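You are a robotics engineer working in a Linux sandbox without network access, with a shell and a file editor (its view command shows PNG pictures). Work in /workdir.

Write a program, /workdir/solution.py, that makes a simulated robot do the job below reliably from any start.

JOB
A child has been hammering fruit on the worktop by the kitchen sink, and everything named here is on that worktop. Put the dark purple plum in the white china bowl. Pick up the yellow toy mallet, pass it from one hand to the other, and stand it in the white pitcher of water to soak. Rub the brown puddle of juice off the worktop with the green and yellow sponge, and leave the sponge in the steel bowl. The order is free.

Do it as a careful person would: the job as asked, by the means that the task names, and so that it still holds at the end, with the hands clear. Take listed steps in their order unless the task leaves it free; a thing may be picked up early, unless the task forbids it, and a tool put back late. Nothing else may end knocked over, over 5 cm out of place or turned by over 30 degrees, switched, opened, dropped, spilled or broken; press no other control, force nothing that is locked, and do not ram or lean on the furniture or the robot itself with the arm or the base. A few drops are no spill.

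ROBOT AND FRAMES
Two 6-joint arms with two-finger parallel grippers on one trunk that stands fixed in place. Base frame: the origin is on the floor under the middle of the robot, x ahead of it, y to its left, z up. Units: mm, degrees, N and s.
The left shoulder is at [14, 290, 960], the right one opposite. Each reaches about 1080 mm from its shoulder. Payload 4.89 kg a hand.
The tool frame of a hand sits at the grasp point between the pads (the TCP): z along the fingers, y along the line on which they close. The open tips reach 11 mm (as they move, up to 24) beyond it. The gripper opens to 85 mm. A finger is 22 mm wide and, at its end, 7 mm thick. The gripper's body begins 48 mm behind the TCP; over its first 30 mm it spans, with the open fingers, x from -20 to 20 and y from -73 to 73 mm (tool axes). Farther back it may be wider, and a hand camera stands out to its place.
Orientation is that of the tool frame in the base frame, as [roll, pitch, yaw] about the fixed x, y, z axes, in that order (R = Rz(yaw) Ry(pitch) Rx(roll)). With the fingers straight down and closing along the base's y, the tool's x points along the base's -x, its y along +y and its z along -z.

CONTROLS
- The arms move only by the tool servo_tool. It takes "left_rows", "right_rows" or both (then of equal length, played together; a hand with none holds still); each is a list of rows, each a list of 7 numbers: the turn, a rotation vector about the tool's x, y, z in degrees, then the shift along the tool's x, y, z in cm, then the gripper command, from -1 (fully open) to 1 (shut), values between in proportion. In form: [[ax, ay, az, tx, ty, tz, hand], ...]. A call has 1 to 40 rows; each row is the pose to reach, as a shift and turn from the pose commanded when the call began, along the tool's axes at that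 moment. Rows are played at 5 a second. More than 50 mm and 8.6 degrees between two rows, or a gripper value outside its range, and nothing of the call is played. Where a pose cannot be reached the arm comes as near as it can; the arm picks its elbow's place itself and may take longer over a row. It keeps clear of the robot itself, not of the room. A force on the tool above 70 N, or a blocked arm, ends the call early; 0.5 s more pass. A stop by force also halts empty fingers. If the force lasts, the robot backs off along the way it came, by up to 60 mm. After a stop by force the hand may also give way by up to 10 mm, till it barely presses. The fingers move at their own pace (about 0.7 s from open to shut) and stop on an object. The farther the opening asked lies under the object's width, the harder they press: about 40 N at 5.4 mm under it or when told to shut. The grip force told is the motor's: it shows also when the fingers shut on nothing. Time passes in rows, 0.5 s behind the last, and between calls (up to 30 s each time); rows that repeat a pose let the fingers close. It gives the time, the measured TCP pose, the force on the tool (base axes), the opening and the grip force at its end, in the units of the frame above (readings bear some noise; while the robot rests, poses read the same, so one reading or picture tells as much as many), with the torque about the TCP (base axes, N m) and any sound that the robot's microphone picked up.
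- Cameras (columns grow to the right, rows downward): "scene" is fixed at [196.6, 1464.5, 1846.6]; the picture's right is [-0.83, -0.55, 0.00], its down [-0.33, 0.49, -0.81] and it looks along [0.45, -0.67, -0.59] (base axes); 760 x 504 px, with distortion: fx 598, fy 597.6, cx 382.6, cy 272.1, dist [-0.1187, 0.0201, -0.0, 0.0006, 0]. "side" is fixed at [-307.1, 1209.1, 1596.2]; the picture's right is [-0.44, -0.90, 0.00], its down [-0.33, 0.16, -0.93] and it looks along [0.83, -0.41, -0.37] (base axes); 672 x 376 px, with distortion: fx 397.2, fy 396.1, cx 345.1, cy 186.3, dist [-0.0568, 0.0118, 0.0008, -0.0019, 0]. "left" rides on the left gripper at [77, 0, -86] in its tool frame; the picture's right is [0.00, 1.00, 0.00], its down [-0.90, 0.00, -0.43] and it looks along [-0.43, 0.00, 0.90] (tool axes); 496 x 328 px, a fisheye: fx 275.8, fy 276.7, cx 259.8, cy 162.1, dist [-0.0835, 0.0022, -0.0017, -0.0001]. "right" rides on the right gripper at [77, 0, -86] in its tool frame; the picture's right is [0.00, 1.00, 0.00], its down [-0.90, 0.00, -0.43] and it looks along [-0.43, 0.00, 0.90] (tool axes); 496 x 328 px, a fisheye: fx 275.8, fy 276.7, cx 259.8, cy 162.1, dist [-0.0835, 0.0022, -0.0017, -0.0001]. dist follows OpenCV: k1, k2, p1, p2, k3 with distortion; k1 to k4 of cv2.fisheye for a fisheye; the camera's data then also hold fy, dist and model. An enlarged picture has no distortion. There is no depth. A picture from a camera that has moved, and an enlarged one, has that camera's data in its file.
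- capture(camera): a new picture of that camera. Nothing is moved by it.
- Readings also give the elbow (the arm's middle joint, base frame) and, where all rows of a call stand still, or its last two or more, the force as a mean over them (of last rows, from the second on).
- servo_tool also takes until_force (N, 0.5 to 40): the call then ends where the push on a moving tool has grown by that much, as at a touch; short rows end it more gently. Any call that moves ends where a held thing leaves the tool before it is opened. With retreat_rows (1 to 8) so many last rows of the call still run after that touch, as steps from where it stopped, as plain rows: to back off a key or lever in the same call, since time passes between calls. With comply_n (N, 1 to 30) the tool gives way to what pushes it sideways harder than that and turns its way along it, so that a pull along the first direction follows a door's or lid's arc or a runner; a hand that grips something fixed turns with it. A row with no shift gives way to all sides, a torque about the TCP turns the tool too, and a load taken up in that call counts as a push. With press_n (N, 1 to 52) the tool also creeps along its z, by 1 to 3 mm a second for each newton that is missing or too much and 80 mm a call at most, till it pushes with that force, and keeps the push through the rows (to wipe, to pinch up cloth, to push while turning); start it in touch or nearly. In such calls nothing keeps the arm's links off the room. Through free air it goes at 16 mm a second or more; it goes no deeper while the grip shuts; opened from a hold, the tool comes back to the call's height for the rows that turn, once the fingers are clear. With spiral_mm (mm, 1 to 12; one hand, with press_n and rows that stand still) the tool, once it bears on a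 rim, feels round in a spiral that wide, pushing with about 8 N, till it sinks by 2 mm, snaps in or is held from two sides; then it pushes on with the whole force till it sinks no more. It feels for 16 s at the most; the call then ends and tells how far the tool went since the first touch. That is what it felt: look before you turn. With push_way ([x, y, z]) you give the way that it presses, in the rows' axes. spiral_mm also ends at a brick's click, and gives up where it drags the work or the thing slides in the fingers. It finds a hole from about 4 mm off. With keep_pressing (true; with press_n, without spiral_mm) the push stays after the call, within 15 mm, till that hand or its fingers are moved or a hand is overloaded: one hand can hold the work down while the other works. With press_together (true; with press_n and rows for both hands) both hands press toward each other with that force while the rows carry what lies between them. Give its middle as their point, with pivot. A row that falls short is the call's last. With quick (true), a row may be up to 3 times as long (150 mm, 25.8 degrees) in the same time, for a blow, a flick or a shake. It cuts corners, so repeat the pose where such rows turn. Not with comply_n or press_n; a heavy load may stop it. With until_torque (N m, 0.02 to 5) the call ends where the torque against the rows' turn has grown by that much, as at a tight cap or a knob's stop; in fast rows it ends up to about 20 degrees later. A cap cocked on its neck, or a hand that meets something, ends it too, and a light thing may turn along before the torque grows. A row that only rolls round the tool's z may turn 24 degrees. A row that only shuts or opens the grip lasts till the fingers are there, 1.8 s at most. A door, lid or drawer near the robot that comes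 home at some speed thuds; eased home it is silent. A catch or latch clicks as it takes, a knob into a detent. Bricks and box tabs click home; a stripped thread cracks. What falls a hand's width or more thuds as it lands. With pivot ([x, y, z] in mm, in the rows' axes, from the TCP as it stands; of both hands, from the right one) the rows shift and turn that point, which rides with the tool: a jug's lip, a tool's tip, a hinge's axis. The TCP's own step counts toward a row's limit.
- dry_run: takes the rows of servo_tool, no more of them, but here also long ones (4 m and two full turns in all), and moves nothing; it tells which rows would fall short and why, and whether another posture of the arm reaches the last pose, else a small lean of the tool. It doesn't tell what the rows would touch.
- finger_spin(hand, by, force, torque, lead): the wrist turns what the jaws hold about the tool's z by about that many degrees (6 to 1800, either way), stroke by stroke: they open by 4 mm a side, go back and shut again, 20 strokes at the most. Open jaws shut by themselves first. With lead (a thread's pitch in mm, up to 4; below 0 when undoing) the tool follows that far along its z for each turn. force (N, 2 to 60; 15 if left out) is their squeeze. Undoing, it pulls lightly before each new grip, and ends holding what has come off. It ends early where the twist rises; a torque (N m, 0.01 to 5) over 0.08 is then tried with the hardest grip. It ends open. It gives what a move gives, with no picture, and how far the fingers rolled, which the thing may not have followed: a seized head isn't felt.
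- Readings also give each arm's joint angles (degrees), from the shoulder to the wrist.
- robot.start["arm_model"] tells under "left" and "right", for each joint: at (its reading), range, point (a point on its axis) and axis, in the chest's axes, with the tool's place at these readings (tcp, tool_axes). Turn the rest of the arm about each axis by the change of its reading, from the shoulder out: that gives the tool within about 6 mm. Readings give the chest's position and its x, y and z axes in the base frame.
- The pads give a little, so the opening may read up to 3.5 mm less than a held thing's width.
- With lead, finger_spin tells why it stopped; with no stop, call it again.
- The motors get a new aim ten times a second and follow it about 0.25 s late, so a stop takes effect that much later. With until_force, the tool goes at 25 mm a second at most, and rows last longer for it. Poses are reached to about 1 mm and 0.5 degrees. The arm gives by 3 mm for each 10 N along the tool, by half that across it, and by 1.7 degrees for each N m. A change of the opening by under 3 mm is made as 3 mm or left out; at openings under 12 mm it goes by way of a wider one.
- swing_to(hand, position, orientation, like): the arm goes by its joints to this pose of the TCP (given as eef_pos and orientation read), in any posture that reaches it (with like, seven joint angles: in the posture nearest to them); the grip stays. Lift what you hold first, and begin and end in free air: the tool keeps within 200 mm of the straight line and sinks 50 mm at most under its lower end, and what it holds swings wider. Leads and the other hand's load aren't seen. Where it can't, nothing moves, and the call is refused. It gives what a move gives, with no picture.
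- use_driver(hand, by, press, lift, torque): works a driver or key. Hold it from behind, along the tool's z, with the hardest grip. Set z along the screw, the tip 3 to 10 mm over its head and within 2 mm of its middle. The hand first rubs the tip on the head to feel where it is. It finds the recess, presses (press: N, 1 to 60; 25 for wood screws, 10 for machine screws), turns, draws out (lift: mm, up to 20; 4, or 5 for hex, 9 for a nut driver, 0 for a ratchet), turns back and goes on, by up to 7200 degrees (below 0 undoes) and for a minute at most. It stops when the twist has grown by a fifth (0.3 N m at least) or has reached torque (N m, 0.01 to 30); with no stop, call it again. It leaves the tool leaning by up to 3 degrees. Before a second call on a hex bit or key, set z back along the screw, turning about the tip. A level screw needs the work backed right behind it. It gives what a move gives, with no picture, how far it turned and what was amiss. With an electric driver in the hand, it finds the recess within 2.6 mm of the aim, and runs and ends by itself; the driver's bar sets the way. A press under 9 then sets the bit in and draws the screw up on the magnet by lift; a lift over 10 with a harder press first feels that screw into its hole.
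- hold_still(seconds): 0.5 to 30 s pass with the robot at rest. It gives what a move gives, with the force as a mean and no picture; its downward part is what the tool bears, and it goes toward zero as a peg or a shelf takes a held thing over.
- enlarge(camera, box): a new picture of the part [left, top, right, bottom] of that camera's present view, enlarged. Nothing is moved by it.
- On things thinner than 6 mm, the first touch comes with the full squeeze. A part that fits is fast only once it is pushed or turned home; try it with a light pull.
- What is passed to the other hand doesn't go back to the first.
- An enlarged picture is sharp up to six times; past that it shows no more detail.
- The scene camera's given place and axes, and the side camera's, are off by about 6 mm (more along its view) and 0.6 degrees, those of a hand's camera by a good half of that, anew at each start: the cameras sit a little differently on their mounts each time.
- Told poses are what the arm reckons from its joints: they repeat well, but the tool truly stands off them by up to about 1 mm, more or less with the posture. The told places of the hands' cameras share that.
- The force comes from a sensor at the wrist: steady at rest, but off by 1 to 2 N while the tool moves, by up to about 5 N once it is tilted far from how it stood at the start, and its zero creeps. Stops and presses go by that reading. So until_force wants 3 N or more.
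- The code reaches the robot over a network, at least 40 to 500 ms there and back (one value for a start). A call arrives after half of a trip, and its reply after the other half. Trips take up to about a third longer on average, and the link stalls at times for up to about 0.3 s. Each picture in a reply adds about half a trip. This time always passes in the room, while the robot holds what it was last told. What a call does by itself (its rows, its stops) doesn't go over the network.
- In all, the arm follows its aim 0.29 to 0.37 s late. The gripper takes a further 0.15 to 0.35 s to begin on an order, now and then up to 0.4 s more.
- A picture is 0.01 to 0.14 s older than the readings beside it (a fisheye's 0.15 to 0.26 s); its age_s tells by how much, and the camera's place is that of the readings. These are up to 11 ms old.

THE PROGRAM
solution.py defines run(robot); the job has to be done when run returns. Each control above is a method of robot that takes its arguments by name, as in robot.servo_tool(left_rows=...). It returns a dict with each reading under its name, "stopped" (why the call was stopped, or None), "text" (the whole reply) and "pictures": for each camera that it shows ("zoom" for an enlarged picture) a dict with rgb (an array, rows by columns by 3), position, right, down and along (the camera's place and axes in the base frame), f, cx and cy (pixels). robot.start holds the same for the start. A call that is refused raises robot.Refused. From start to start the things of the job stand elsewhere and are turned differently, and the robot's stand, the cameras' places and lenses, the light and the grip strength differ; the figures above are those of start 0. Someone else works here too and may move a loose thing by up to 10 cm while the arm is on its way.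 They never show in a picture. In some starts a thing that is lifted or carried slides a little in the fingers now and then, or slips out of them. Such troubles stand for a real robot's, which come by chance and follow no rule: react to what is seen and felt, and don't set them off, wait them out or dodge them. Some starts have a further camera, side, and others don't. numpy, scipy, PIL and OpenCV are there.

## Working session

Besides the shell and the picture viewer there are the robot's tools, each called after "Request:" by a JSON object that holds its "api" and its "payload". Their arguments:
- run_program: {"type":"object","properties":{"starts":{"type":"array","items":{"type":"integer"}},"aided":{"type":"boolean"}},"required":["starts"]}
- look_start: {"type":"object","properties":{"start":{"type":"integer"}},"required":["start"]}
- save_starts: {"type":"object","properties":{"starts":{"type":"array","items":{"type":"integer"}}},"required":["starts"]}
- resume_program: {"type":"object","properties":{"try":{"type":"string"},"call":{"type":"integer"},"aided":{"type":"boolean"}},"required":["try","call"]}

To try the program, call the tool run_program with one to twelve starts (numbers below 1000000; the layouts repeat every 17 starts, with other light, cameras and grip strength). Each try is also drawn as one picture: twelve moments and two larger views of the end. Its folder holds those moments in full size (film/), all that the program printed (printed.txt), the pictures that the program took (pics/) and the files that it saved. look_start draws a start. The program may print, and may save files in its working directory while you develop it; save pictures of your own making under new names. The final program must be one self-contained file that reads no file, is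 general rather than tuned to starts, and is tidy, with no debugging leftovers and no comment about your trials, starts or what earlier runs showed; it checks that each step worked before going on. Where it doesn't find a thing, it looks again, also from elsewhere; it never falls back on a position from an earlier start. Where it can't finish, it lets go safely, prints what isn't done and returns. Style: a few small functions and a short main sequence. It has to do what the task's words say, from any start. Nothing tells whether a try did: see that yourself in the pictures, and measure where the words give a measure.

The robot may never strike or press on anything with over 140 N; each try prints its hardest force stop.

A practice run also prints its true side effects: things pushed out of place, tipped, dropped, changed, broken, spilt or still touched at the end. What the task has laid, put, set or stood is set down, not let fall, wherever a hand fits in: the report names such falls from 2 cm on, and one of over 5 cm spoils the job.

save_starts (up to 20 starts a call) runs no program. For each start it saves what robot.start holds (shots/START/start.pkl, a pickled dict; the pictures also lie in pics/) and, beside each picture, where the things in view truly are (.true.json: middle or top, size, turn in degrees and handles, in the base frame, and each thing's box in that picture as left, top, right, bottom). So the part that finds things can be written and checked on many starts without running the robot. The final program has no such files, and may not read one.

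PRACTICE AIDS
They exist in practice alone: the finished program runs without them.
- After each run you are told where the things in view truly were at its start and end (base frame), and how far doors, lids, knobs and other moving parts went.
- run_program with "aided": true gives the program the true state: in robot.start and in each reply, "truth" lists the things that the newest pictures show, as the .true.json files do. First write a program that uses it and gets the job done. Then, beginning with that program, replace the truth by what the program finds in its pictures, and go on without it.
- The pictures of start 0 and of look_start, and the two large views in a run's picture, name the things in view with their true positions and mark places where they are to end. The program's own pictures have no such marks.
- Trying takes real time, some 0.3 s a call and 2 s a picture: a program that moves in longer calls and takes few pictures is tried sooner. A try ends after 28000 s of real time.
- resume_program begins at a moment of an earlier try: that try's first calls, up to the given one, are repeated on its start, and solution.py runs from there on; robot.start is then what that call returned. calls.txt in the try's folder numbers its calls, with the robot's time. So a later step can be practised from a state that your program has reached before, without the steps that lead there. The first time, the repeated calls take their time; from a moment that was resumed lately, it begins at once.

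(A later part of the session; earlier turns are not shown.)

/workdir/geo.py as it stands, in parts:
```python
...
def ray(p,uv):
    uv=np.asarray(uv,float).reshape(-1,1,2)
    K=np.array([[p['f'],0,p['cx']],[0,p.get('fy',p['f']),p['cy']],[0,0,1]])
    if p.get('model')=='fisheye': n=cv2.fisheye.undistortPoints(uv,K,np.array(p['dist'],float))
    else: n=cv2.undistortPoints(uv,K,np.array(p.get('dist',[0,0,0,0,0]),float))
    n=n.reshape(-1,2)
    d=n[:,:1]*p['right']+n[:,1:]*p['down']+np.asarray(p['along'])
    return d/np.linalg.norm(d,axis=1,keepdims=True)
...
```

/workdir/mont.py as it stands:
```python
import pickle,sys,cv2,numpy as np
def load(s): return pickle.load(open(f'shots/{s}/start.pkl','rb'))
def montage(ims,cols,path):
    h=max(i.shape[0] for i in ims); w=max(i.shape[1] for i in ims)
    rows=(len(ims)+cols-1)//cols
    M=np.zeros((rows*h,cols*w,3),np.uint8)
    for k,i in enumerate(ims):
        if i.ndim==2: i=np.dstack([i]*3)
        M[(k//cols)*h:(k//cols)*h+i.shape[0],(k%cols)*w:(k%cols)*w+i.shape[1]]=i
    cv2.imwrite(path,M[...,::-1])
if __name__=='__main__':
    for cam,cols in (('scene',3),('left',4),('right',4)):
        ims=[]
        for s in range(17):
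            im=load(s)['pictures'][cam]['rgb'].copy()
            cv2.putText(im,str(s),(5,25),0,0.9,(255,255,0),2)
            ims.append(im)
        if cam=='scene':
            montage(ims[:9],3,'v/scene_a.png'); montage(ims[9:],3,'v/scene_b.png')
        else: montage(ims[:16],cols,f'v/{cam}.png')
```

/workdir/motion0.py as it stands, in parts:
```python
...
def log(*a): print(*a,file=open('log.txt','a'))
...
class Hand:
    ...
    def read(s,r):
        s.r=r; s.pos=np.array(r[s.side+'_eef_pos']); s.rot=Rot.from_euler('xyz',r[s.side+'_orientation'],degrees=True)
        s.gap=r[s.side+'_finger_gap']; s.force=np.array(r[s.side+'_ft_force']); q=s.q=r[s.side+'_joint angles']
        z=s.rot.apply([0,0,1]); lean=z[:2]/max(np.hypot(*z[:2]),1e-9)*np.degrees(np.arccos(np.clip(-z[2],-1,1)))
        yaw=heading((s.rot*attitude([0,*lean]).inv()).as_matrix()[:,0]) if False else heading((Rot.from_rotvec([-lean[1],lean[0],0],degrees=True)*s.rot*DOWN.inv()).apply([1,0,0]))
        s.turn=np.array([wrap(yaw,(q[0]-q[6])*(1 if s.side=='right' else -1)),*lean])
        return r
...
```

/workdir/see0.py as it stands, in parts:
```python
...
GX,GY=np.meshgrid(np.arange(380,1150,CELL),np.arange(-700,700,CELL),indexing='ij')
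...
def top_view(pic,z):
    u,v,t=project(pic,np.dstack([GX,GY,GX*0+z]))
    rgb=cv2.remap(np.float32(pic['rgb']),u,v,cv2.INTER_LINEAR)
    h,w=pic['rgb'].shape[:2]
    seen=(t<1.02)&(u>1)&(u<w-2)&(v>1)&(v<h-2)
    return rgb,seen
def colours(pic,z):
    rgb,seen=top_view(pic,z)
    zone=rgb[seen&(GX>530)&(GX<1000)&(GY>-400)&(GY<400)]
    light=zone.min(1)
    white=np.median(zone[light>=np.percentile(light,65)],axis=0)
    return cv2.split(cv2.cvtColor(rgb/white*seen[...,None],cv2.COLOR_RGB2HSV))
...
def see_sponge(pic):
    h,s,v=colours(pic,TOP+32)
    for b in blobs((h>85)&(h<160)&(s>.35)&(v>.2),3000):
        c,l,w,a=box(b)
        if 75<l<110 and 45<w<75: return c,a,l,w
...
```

```bash
cd /workdir && python3 -c "
import pickle,cv2,numpy as np,glob
from mont import montage
from see0 import *
ims=[]
for s in (6,4,16):
  o=pickle.load(open(f'runs/006_start{s}/out.pkl','rb'))
  for t in ('Rover','sponge','Lover'): ims.append(o[t][0]['rgb'])
montage(ims,3,'v/a.png')
for f in sorted(glob.glob('runs/00[56]_*/out.pkl')):
  o=pickle.load(open(f,'rb')); print(f,see_sponge(o['sponge'][0]),o['sponge'][0]['position'])
"
```

```text
runs/005_start2/out.pkl (array([ 942.94848633, -196.86599731]), 156.03751373291016, 93.78729248046875, 64.54532623291016) [ 812.8 -206.7 1096.5]
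runs/006_start10/out.pkl (array([794.62255859, -95.11713409]), 62.241458892822266, 94.68355560302734, 64.68947982788086) [ 724.4  -97.7 1116.5]
runs/006_start14/out.pkl (array([ 761.81860352, -247.94198608]), 162.2553253173828, 94.27083587646484, 64.93618392944336) [ 685.  -248.7 1116.7]
runs/006_start16/out.pkl (array([ 903., -225.]), 180.0, 92.0, 64.0) [ 812.  -231.6 1109.9]
runs/006_start4/out.pkl (array([ 900.20007324, -195.40002441]), 161.56504821777344, 95.6034164428711, 65.24554443359375) [ 808.9 -197.1 1110.8]
runs/006_start6/out.pkl (array([ 913.26495361, -212.01081848]), 8.972626686096191, 94.74574279785156, 64.59298324584961) [ 812.5 -217.  1108. ]
runs/006_start8/out.pkl (array([ 844.22930908, -181.01420593]), 7.765166759490967, 93.8769760131836, 64.24215316772461) [ 769.7 -179.2 1116.4]
```

View /workdir/v/a.png

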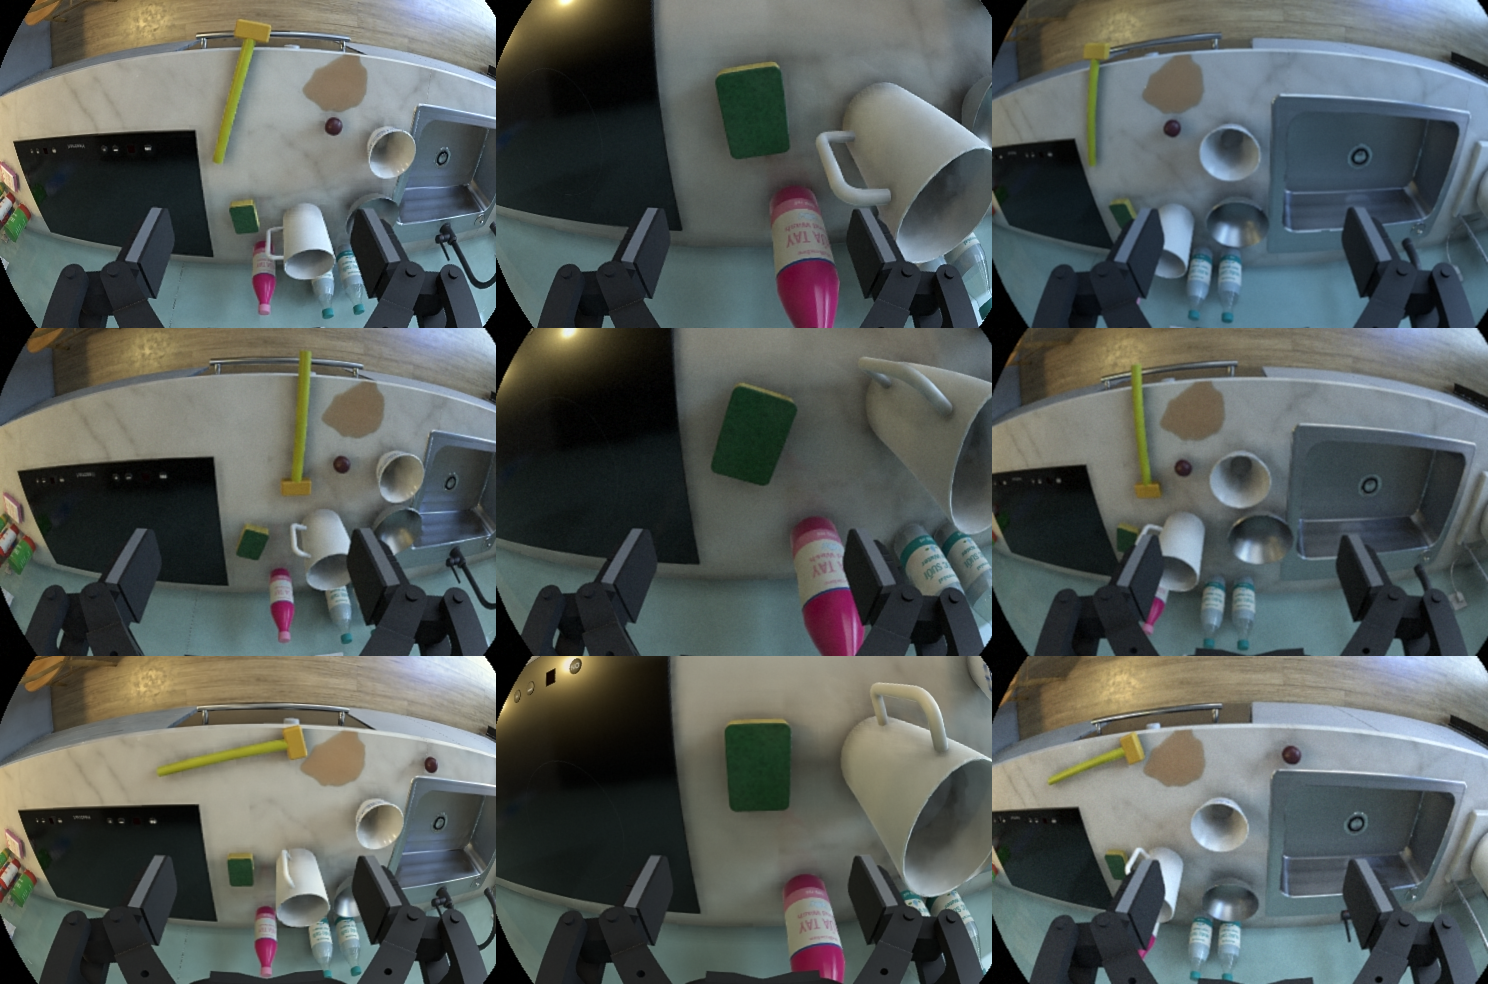

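```bash
cd /workdir && ls -ld --time-style=full-iso runs/00[469]_* | cut -c30-; python3 - <<'EOF'
import pickle,cv2,numpy as np,glob
from mont import montage
from see0 import *
import geo
np.set_printoptions(precision=2,suppress=True,linewidth=200)
o=pickle.load(open('runs/006_start6/out.pkl','rb')); p,T=o['sponge']; t=T['white pitcher']; a=np.radians(t['yaw']); e=-np.array([np.cos(a),np.sin(a),0]); ax=np.array([*t['centre'][:2],0])-25*e; n=np.cross(e,[0,0,1])
for uv in((355,137),(325,137),(331,165),(340,190),(362,197),(390,195)):
    d=geo.ray(p,uv)[0]; X=p['position']+d*((ax-p['position'])@n)/(d@n); print(uv,(X-ax)@e,X[2])
o=pickle.load(open('runs/008_start2/out.pkl','rb')); p,T=o['Rins']; t=T['white pitcher']; a=np.radians(t['yaw']); e=-np.array([np.cos(a),np.sin(a),0]); ax=np.array([*t['centre'][:2],0])-25*e; n=np.cross(e,[0,0,1])
for uv in((388,70),(420,70),(432,95),(437,120),(425,132),(405,136)):
    d=geo.ray(p,np.array(uv)/1.3)[0]; X=p['position']+d*((ax-p['position'])@n)/(d@n); print(uv,(X-ax)@e,X[2])
ims=[]
for f in sorted(glob.glob('runs/00[56]_*/out.pkl')):
    o=pickle.load(open(f,'rb'))
    for tag in('Lover','plum_hi'):
        p,T=o[tag]; c=T['plum']['centre']; h,s,v=colours(p,840); m=np.hypot(GX-c[0],GY-c[1])<14
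        print(f[9:17],tag,'h',np.percentile((h[m]+180)%360-180,[10,50,90]),'s',np.percentile(s[m],[10,50,90]),'v',np.percentile(v[m],[10,50,90]))
        rgb,_=top_view(p,840); i,j=int((c[0]-380)/2),int((c[1]+700)/2); sub=np.uint8(rgb[i-40:i+40,j-40:j+40]); mk=(((h>285)|(h<12))&(s>.2)&(v>.08)&(v<.55))[i-40:i+40,j-40:j+40]
        ims+= [cv2.resize(sub,None,fx=2,fy=2),cv2.resize(np.uint8(mk)*255,None,fx=2,fy=2)]
o=pickle.load(open('runs/008_start2/out.pkl','rb'))
for tag in('plumdone','Lend','Lover'):
        p,T=o[tag]; c=[682,192]; h,s,v=colours(p,844); m=np.hypot(GX-c[0],GY-c[1])<14
        print(tag,'h',np.percentile((h[m]+180)%360-180,[10,50,90]),'s',np.percentile(s[m],[10,50,90]),'v',np.percentile(v[m],[10,50,90]))
        rgb,_=top_view(p,844); i,j=int((c[0]-380)/2),int((c[1]+700)/2); sub=np.uint8(rgb[i-40:i+40,j-40:j+40]); mk=(((h>285)|(h<12))&(s>.2)&(v>.08)&(v<.55))[i-40:i+40,j-40:j+40]
        ims+= [cv2.resize(sub,None,fx=2,fy=2),cv2.resize(np.uint8(mk)*255,None,fx=2,fy=2)]
montage(ims,8,'v/a.png')
EOF
```

```text
 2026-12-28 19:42:18.182515648 +0000 runs/004_start0
 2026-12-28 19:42:48.482514288 +0000 runs/004_start2
 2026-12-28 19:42:17.650515672 +0000 runs/004_start3
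 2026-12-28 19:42:45.362514428 +0000 runs/004_start4
 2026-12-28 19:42:47.706514322 +0000 runs/004_start5
 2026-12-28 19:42:12.530515902 +0000 runs/004_start6
 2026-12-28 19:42:19.282515599 +0000 runs/004_start7
 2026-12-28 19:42:44.890514449 +0000 runs/004_start8
 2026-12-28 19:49:45.438495563 +0000 runs/006_start10
 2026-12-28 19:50:18.738494067 +0000 runs/006_start14
 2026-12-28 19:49:50.594495331 +0000 runs/006_start16
 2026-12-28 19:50:22.210493911 +0000 runs/006_start4
 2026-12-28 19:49:44.106495622 +0000 runs/006_start6
 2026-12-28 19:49:48.594495421 +0000 runs/006_start8
 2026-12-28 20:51:18.358329718 +0000 runs/009_start2
(355, 137) 63.001425941579946 868.0185011020143
(325, 137) 96.8453363040225 871.3476724875293
(331, 165) 104.07866122698256 923.5278032929567
(340, 190) 105.54720548673586 957.4633710053357
(362, 197) 90.66103364044174 966.1186255828425
(390, 195) 65.79456196975629 964.8927148270475
(388, 70) 59.504705168332066 857.1017682149841
(420, 70) 94.55633087677052 876.0229819843389
(432, 95) 99.73566040804155 918.6537361346277
(437, 120) 98.38050342822032 951.9210226140216
(425, 132) 85.07425882839345 961.4256914827896
(405, 136) 66.02274058904788 958.8122326345524
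start2/o Lover h [-63.58 -24.45   5.94] s [0.23 0.34 0.37] v [0.3  0.39 0.53]
start2/o plum_hi h [-61.35 -30.92   0.66] s [0.26 0.35 0.39] v [0.32 0.38 0.52]
start10/ Lover h [-103.93  -36.69  -13.65] s [0.22 0.29 0.33] v [0.28 0.35 0.62]
start10/ plum_hi h [-79.33 -29.63  -5.81] s [0.22 0.36 0.4 ] v [0.29 0.39 0.62]
start14/ Lover h [-34.19 -17.62   5.5 ] s [0.18 0.39 0.44] v [0.29 0.35 0.44]
start14/ plum_hi h [-30.14 -15.18   6.9 ] s [0.29 0.39 0.44] v [0.3  0.34 0.45]
start16/ Lover h [-68.62 -22.17   6.14] s [0.22 0.32 0.36] v [0.31 0.39 0.54]
start16/ plum_hi h [-65.98 -21.11  10.97] s [0.23 0.36 0.41] v [0.3 0.4 0.6]
start4/o Lover h [-71.6  -37.5   -2.76] s [0.22 0.3  0.36] v [0.32 0.41 0.5 ]
start4/o plum_hi h [-62.65 -14.37  15.78] s [0.23 0.37 0.45] v [0.31 0.39 0.56]
start6/o Lover h [-72.   -32.64 -15.15] s [0.22 0.35 0.38] v [0.35 0.42 0.56]
start6/o plum_hi h [-81.26 -30.23  -5.42] s [0.23 0.35 0.39] v [0.32 0.4  0.6 ]
start8/o Lover h [-71.75 -18.55   5.91] s [0.26 0.42 0.52] v [0.25 0.35 0.52]
start8/o plum_hi h [-67.   -24.79   1.21] s [0.22 0.39 0.48] v [0.25 0.33 0.55]
plumdone h [-14.83  -3.72   6.86] s [0.19 0.28 0.34] v [0.18 0.22 0.25]
Lend h [-55.74 -23.36  -9.28] s [0.16 0.23 0.29] v [0.14 0.18 0.21]
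Lover h [-158.61 -152.04 -144.12] s [0.06 0.07 0.11] v [0.41 0.42 0.44]
```

View /workdir/v/a.png

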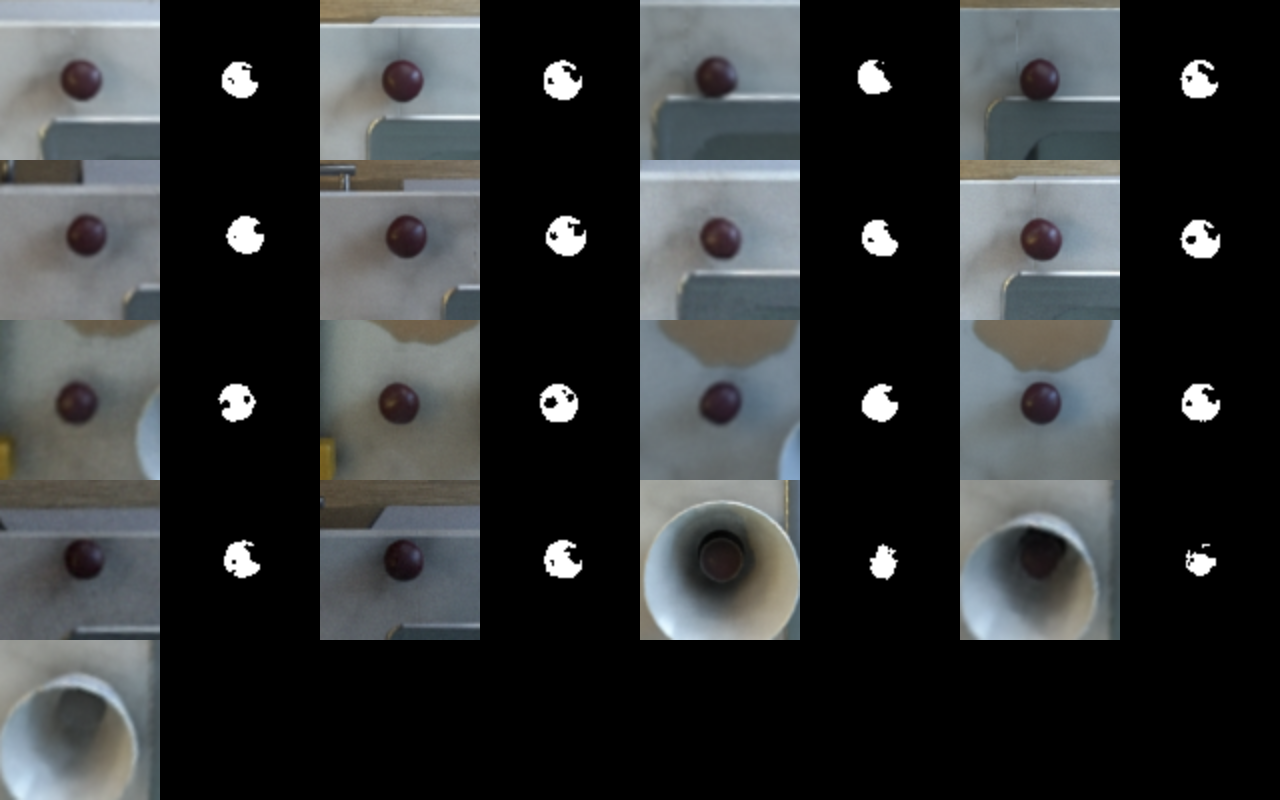

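```bash
cd /workdir
cat > p_head.py <<'EOF'
"""Plum into the china bowl; juice wiped up and sponge into the steel bowl; mallet handed over and stood in the pitcher.

Lengths are mm and angles degrees, in the base frame. A hand's attitude is a "turn", (yaw, pitch, roll): at zero the
fingers point down and the camera is on the robot's side; pitch leans the fingers away from the camera's side.
"""
from collections import namedtuple

import cv2
import numpy as np
from scipy.spatial.transform import Rotation

Vessel = namedtuple('Vessel', 'name rim radius')
CHINA = Vessel('china bowl', 906, 61)
STEEL = Vessel('steel bowl', 891, 78)
PITCHER = Vessel('pitcher', 990, 60)

TOP = 820                                  # height of the worktop
TRAVEL = 1050                              # here a hand clears the pitcher and its arm clears the cooker hood
CAMERA = np.array([77, 0, -86])            # place of a hand's camera in its tool frame
UP = np.array([0, 0, 1.])
DOWN = Rotation.from_euler('y', 180, degrees=True)
CELL = 2                                   # pictures are redrawn on planes in squares of this size
GX, GY = np.meshgrid(np.arange(300, 1120, CELL), np.arange(-640, 700, CELL), indexing='ij')


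class Trouble(Exception):
    """A step did not go as it should."""


def unit(angle):
    return np.array([np.cos(np.radians(angle)), np.sin(np.radians(angle)), 0])


def heading(vector):
    return np.degrees(np.arctan2(vector[1], vector[0]))


def wrap(angle, about=0, period=360):
    return (angle - about + period / 2) % period - period / 2 + about


def at(point, z):
    return np.array([point[0], point[1], z], float)


def apart(a, b):
    """Distance as seen from above."""
    return np.hypot(*(np.asarray(a)[..., :2] - np.asarray(b)[..., :2]).T).T


def attitude(turn):
    yaw, pitch, roll = np.radians(turn)
    return Rotation.from_rotvec(yaw * UP) * Rotation.from_rotvec([roll, -pitch, 0]) * DOWN


EOF
cat > p_see.py <<'EOF'
# Seeing

def level(z):
    return np.dstack([GX, GY, np.full(GX.shape, float(z))])


def sample(pic, points, image=None):
    """The fisheye picture (or an image made from it) at a grid of points, and which of them are in view."""
    x, y, z = (np.dot(points - pic['position'], pic[axis]) for axis in ('right', 'down', 'along'))
    angle = np.arctan2(np.hypot(x, y), z)
    scale = angle * np.polyval([*pic['dist'][::-1], 1], angle ** 2) / (np.hypot(x, y) + 1e-9)
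    u, v = np.float32(pic['cx'] + pic['f'] * x * scale), np.float32(pic['cy'] + pic['fy'] * y * scale)
    rows, columns = pic['rgb'].shape[:2]
    seen = (angle < 1) & (u > 1) & (u < columns - 2) & (v > 1) & (v < rows - 2)
    return cv2.remap(np.float32(pic['rgb'] if image is None else image), u, v, cv2.INTER_LINEAR), seen


def colours(pic, points):
    """Hue, saturation and value at the points, with the worktop taken as white."""
    rgb, seen = sample(pic, level(TOP)[100:350:3, 100:550:3])
    if not seen.any():
        raise Trouble('the worktop is out of view')
    light = rgb[seen].min(axis=1)
    white = np.median(rgb[seen][light >= np.percentile(light, 65)], axis=0)
    rgb, seen = sample(pic, points)
    return cv2.split(cv2.cvtColor(rgb / white * seen[..., None], cv2.COLOR_RGB2HSV))


def blobs(mask, points, least):
    """The points of each patch of at least that area, largest first."""
    count, labels, stats, _ = cv2.connectedComponentsWithStats(cv2.medianBlur(np.uint8(mask), 3))
    found = [points[labels == i] for i in range(1, count) if stats[i, cv2.CC_STAT_AREA] * CELL ** 2 >= least]
    return sorted(found, key=len, reverse=True)


def box(blob):
    """Middle, length, width and heading of a level patch."""
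    middle, size, angle = cv2.minAreaRect(np.float32(blob[:, :2]))
    return at(middle, blob[0, 2]), max(size), min(size), angle + 90 * (size[1] > size[0])


def is_plum(h, s, v):
    return ((h > 260) | (h < 15)) & (s > .15) & (s < .7) & (v > .08) & (v < .65)


def is_scourer(h, s, v):
    return (h > 85) & (h < 160) & (s > .35) & (v > .1)


def is_shaft(h, s, v):
    return (h > 51) & (h < 80) & (s > .5) & (v > .2)


def see_plum(pic):
    points = level(TOP + 20)
    for blob in blobs(is_plum(*colours(pic, points)), points, 700):
        middle, length, width, _ = box(blob)
        if width > 30 and length < 62 and 410 < middle[0] < 980:
            return middle, 0


def see_sponge(pic):
    points = level(TOP + 32)
    for blob in blobs(is_scourer(*colours(pic, points)), points, 3000):
        middle, length, width, angle = box(blob)
        if 72 < length < 110 and 45 < width < 75:
            return middle, angle


def see_mallet(pic, points=level(TOP + 14)):
    """The middle of the head and the direction of the shaft towards it, in the plane of the points."""
    h, s, v = colours(pic, points)
    heads = [blob.mean(axis=0) for blob in blobs((h > 35) & (h < 50) & (s > .55) & (v > .3), points, 600)]
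    for shaft in blobs(is_shaft(h, s, v), points, 1000):
        middle = shaft.mean(axis=0)
        axis = np.linalg.svd(shaft - middle, full_matrices=False)[2][0]
        for head in heads:
            way = axis * np.sign((head - middle) @ axis)
            along = (shaft - middle) @ way
            if np.ptp(along) > 55 and np.linalg.norm(middle + (along.max() + 15) * way - head) < 28:
                return middle + (head - middle) @ way * way, way


def see_rim(pics, vessel, near=None):
    """The middle of the circle of the vessel's size and height that best fits the edges in the pictures."""
    span = np.arange(-vessel.radius - 8, vessel.radius + 9, CELL)
    spoke = (span - span.mean())[:, None] + 1j * (span - span.mean())
    ring = np.exp(-(abs(spoke) - vessel.radius) ** 2 / 8)
    ring = ring / ring.sum() * np.exp(2j * np.angle(spoke))
    points, edges = level(vessel.rim), 0
    for pic in pics:
        rgb, seen = sample(pic, points)
        grey = cv2.GaussianBlur(np.log(rgb.mean(axis=2) + 20), (0, 0), .7)
        slope = (cv2.Sobel(grey, -1, 0, 1) + 1j * cv2.Sobel(grey, -1, 1, 0)) / 8
        edges = edges + slope ** 2 / (abs(slope) ** 2 + .02 ** 2) * cv2.erode(np.uint8(seen), np.ones((5, 5)))
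    fit = sum(cv2.filter2D(np.float32(part(edges)), -1, np.float32(part(ring))) for part in (np.real, np.imag))
    fit = cv2.GaussianBlur(fit, (0, 0), 1) / len(pics) * (GX > 470 if near is None else apart(points, near) < 130)
    best = np.unravel_index(fit.argmax(), fit.shape)
    if fit[best] > .2:
        return points[best]


def see_handle(pic, pitcher):
    """The direction in which the pitcher's handle, a thin bright loop, stands out on the side that the camera sees."""
    ways = np.array([unit(heading(pic['position'] - pitcher) + angle) for angle in range(-110, 111, 2)])
    loop = [(85, -26), (100, -35), *((102, -depth) for depth in range(45, 110, 10)), (95, -117)]
    points = np.stack([pitcher + out * ways + height * UP for out, height in loop], axis=1)
    ridges = cv2.morphologyEx(np.log(np.float32(pic['rgb']).min(axis=2) + 20), cv2.MORPH_TOPHAT, np.ones((9, 9)))
    return ways[np.sqrt(sample(pic, points, ridges)[0]).sum(axis=1).argmax()]


def see_edge(pics):
    """The x of the worktop's front edge: the last long straight line before the bare top."""
    points = level(TOP)[40:135, 220:420]
    slope = np.mean([np.median(abs(np.gradient(np.log(sample(pic, points)[0] + 20), axis=0)).max(axis=2), axis=1)
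                     for pic in pics], axis=0)
    return points[np.flatnonzero(slope > .4 * slope.max())[-1], 0, 0]


EOF
cat > t3.py <<'EOF'
exec(open('p_head.py').read()+open('p_see.py').read())
import glob,pickle,time
np.set_printoptions(precision=1,suppress=True,linewidth=200)
def axis(t): return np.array(t['centre'])+(25*unit(t['yaw']) if 'pitcher' in t['name'] else 0)
e=lambda v,c: None if v is None else (v[0] if isinstance(v,tuple) else v)[:2]-np.array(c[:2])
for f in sorted(glob.glob('runs/00[56]_*/out.pkl')):
    out=pickle.load(open(f,'rb')); T=out['mallet'][1]; P={k:v[0] for k,v in out.items()}; pics=[P['Lover'],P['Rover']]
    t0=time.time(); r=[see_rim(pics,v) for v in(CHINA,STEEL,PITCHER)]
    print(f,[e(a,axis(T[n])) for a,n in zip(r,('sugar bowl','steel bowl','white pitcher'))],round(time.time()-t0,2),'handle',round(heading(see_handle(P['Rover'],r[2]))),wrap(T['white pitcher']['yaw']+180),'edge',see_edge(pics),[see_edge([p]) for p in pics])
    print('  plum',[e(see_plum(P[t]),T['plum']['centre']) for t in('Lover','plum_hi','Rover')],'bowl',e(see_rim([P['bowl']],CHINA,r[0]),T['sugar bowl']['centre']),'watch',e(see_rim([P['watch']],PITCHER,r[2]),axis(T['white pitcher'])))
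    hd=np.array(T['toy mallet']['centre'])+147*unit(T['toy mallet']['yaw']+90)
    print('  sponge',[e(see_sponge(P[t]),T['sponge']['centre']) for t in('Rover','sponge','Lover')],'mallet',[e(see_mallet(P[t]),hd) for t in('Rover','mallet','Lover')])
EOF
python3 t3.py
```

```text
runs/005_start2/out.pkl [array([1., 0.]), array([ 0., -2.]), array([ 1., -2.])] 0.5 handle -180 -180.0 edge 482.0 [np.float64(478.0), np.float64(482.0)]
  plum [array([-2., -1.]), array([-1.5,  0.5]), array([ 3., -4.])] bowl [1. 2.] watch [ 3. -4.]
  sponge [array([-2.2, -3.7]), array([-0.1, -3.9]), None] mallet [array([ 2.7, -6.2]), array([-0.6, -3.3]), array([-1. , -6.7])]
runs/006_start10/out.pkl [array([-6.,  0.]), array([-10.,  -2.]), array([-9.9,  1.2])] 0.51 handle 95 175.0 edge 478.0 [np.float64(478.0), np.float64(472.0)]
  plum [array([-3.8, -7.1]), array([-2., -1.]), array([-12.,   6.])] bowl [0. 0.] watch [-9.9  1.2]
  sponge [array([-11.5,   3.9]), array([-5.4,  2.9]), array([-10.4,   3.2])] mallet [array([-8.4,  0.5]), array([0.8, 4.7]), array([-1.3, -7.4])]
runs/006_start14/out.pkl [array([-1.,  4.]), array([-1.,  2.]), array([-1.4, -3.9])] 0.5 handle -153 -149.0 edge 528.0 [np.float64(522.0), np.float64(528.0)]
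  plum [array([-6.8,  4.4]), array([-6.,  4.]), array([0., 0.])] bowl [-3.  6.] watch [0.6 0.1]
  sponge [array([-3.9,  0.5]), array([0.8, 0. ]), array([-9.1,  5.7])] mallet [array([-1.8, -1.8]), array([ 0.7, -2.8]), array([-7.2, -0.7])]
runs/006_start16/out.pkl [array([-2.,  4.]), array([-4.,  1.]), array([-6.5,  2. ])] 0.45 handle -157 -154.0 edge 524.0 [np.float64(526.0), np.float64(524.0)]
  plum [array([-2., -2.]), array([-1.8, -0.6]), array([-4.,  3.])] bowl [0. 0.] watch [-8.5  2. ]
  sponge [array([-9.,  5.]), array([-4.,  2.]), array([-8.,  3.])] mallet [array([-2.8,  0.8]), array([2.5, 0.4]), array([-0.9, -7.3])]
runs/006_start4/out.pkl [array([-2.,  0.]), array([ 1., -3.]), array([-0.7, -3.1])] 0.45 handle -122 -118.0 edge 484.0 [np.float64(484.0), np.float64(472.0)]
  plum [array([ 1., -4.]), array([ 3., -3.]), array([-6., -1.])] bowl [4. 0.] watch [ 1.3 -7.1]
  sponge [array([-9.2, -1.6]), array([-5.5, -5.3]), array([-2.8, -0.4])] mallet [array([-6.9, -3. ]), array([6.3, 0.1]), array([ 0.6, -4.4])]
runs/006_start6/out.pkl [array([2., 3.]), array([2., 2.]), array([ 4.1, -6. ])] 0.46 handle -100 -92.0 edge 482.0 [np.float64(482.0), np.float64(486.0)]
  plum [array([1., 0.]), array([ 0., -1.]), array([0., 1.])] bowl [2. 1.] watch [ 0.1 -6. ]
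  sponge [array([-5.3, -1.2]), array([-0.7,  1. ]), array([-5.5,  3.8])] mallet [array([2.8, 2.2]), array([2.9, 3. ]), array([3.9, 0.9])]
runs/006_start8/out.pkl [array([1., 3.]), array([-1.,  1.]), array([3.8, 1.3])] 0.45 handle -75 -18.0 edge 480.0 [np.float64(480.0), np.float64(480.0)]
  plum [array([-2.,  0.]), array([-1.,  2.]), array([-2.,  0.])] bowl [1. 3.] watch [ 5.8 -0.7]
  sponge [array([-1.3, -1. ]), array([-0.7, -2. ]), array([-6.9,  4.6])] mallet [array([ 0.7, -4.4]), array([-0.1, -1.7]), array([-2.3,  1.6])]
```

```bash
cd /workdir && python3 - <<'EOF'
s=open('p_see.py').read()
a=s.index('def see_handle'); b=s.index('def see_edge')
s=s[:a]+'''def see_handle(pics, pitcher, towards):
    """The direction in which the pitcher's handle, a thin bright loop, stands out if it is on that side."""
    ways = np.array([unit(heading(towards - pitcher) + angle) for angle in range(-90, 91, 2)])
    loop = [(85, -26), (100, -35), *((102, -depth) for depth in range(45, 110, 10)), (95, -117)]
    points = np.stack([pitcher + out * ways + height * UP for out, height in loop], axis=1)
    fit = 0
    for pic in pics:
        thin = int(5500 / np.linalg.norm(pic['position'] - at(pitcher, 920))) | 1
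        grey = np.log(np.float32(pic['rgb']).min(axis=2) + 20)
        ridges, seen = sample(pic, points, cv2.morphologyEx(grey, cv2.MORPH_TOPHAT, np.ones((thin, thin))))
        fit = fit + (np.sqrt(ridges) * seen).sum(axis=1)
    return ways[np.convolve(fit, [1, 2, 3, 2, 1], 'same').argmax()]


'''+s[b:]
open('p_see.py','w').write(s)
EOF
cat > t4.py <<'EOF'
exec(open('p_head.py').read()+open('p_see.py').read())
import glob,pickle,time
from mont import montage
np.set_printoptions(precision=2,suppress=True,linewidth=200)
for f in sorted(glob.glob('runs/00[56]_*/out.pkl')):
    out=pickle.load(open(f,'rb')); T=out['mallet'][1]; P={k:v[0] for k,v in out.items()}; pics=[P['Lover'],P['Rover']]
    r=see_rim(pics,PITCHER); sp=see_sponge(P['sponge'])[0]
    print(f,[round(heading(see_handle([P[t] for t in ts],r,sp))) for ts in(['Rover'],['sponge'],['Rover','sponge'])],wrap(T['white pitcher']['yaw']+180))
o=pickle.load(open('runs/008_start2/out.pkl','rb')); P={k:v[0] for k,v in o.items()}
ax=np.array([853,-22,990.])
print('rim',[see_rim([P[t]],PITCHER,ax) for t in('Rins','Rin2','Rin3')],[see_rim([P[t]],STEEL,[890,180]) for t in('steel_hi','spongedone','Rsteel')],[see_rim([P[t]],CHINA,[681,192]) for t in('bowl','plumdone')])
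def plane(pos,rot):
    a,b=np.meshgrid(np.arange(-250,360,CELL),np.arange(-200,260,CELL)); return pos+rot.apply(np.c_[a.ravel(),0*a.ravel(),b.ravel()]).reshape(*a.shape,3)
print(see_mallet(P['Rins'],plane(np.array([853.4,-22.2,1295.8]),attitude([-29.5,71.9,0]))),o['Rins'][1]['toy mallet'])
print(see_mallet(P['Loffer'],plane(np.array([599.6,-100.2,1020.4]),attitude([30.4,89.9,0]))),o['Loffer'][1]['toy mallet'])
ims=[]
for t in('Lover','Rover','wiped0','Lwiped0','wiped1','Lwiped1','Lend','Rend'):
    pts=level(820)[60:210,250:430]; h,s,v=colours(P[t],pts); rgb=cv2.cvtColor(cv2.merge([h,s,v]),cv2.COLOR_HSV2RGB)
    br=cv2.GaussianBlur(np.log((rgb[...,0]+.02)/(rgb[...,2]+.02)),(0,0),.8)
    loc=br-(cv2.medianBlur(np.uint8(np.clip(br*300+60,0,255)),31)-60.)/300
    ims+=[cv2.resize(np.uint8(np.clip(x,0,255)),None,fx=1.8,fy=1.8) for x in(rgb*200,loc*1500)]
    print(t,'spot',loc[apart(pts,[550,115])<25].max(),'bg',np.percentile(loc[(pts[...,0]>500)&(pts[...,0]<600)&(abs(pts[...,1]-30)<60)],[50,99,100]))
montage(ims,4,'v/a.png')
EOF
python3 t4.py
```

```text
runs/005_start2/out.pkl [-21, 25, -21] -180.0
runs/006_start10/out.pkl [172, 174, 172] 175.0
runs/006_start14/out.pkl [-154, -152, -152] -149.0
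runs/006_start16/out.pkl [-157, -15, -15] -154.0
runs/006_start4/out.pkl [-122, -4, -124] -118.0
runs/006_start6/out.pkl [-98, -10, -100] -92.0
runs/006_start8/out.pkl [-18, 28, -18] -18.0
rim [array([854., -22., 990.]), array([854., -24., 990.]), array([852., -24., 990.])] [array([894., 180., 891.]), array([890., 180., 891.]), array([844., 130., 891.])] [array([672., 314., 906.]), array([682., 194., 906.])]
(array([ 859.53,  -25.67, 1036.32]), array([-0.01,  0.  , -1.  ])) {'name': 'toy mallet', 'centre': [850.0, -17.0, 1184.0], 'size': [70.0, 331.0, 26.0], 'yaw': 136.0, 'tilt': 90, 'foot_top_z': [1016.0, 1351.0]}
None {'name': 'toy mallet', 'centre': [608.0, -85.0, 1050.0], 'size': [70.0, 331.0, 26.0], 'yaw': 120.0, 'tilt': 90, 'foot_top_z': [882.0, 1217.0]}
Lover spot 0.11658906002839406 bg [0.01 0.2  0.27]
Rover spot 0.12510677258173625 bg [0.01 0.19 0.26]
wiped0 spot 0.133525284131368 bg [0.   0.01 0.02]
Lwiped0 spot 0.6572799436251322 bg [0.   0.01 0.01]
wiped1 spot 0.14352913399537404 bg [0.   0.01 0.01]
Lwiped1 spot 0.6724146294593811 bg [0.   0.01 0.01]
Lend spot 0.20674560308456422 bg [0.   0.01 0.02]
Rend spot 0.13885918349027634 bg [0.   0.01 0.01]
```

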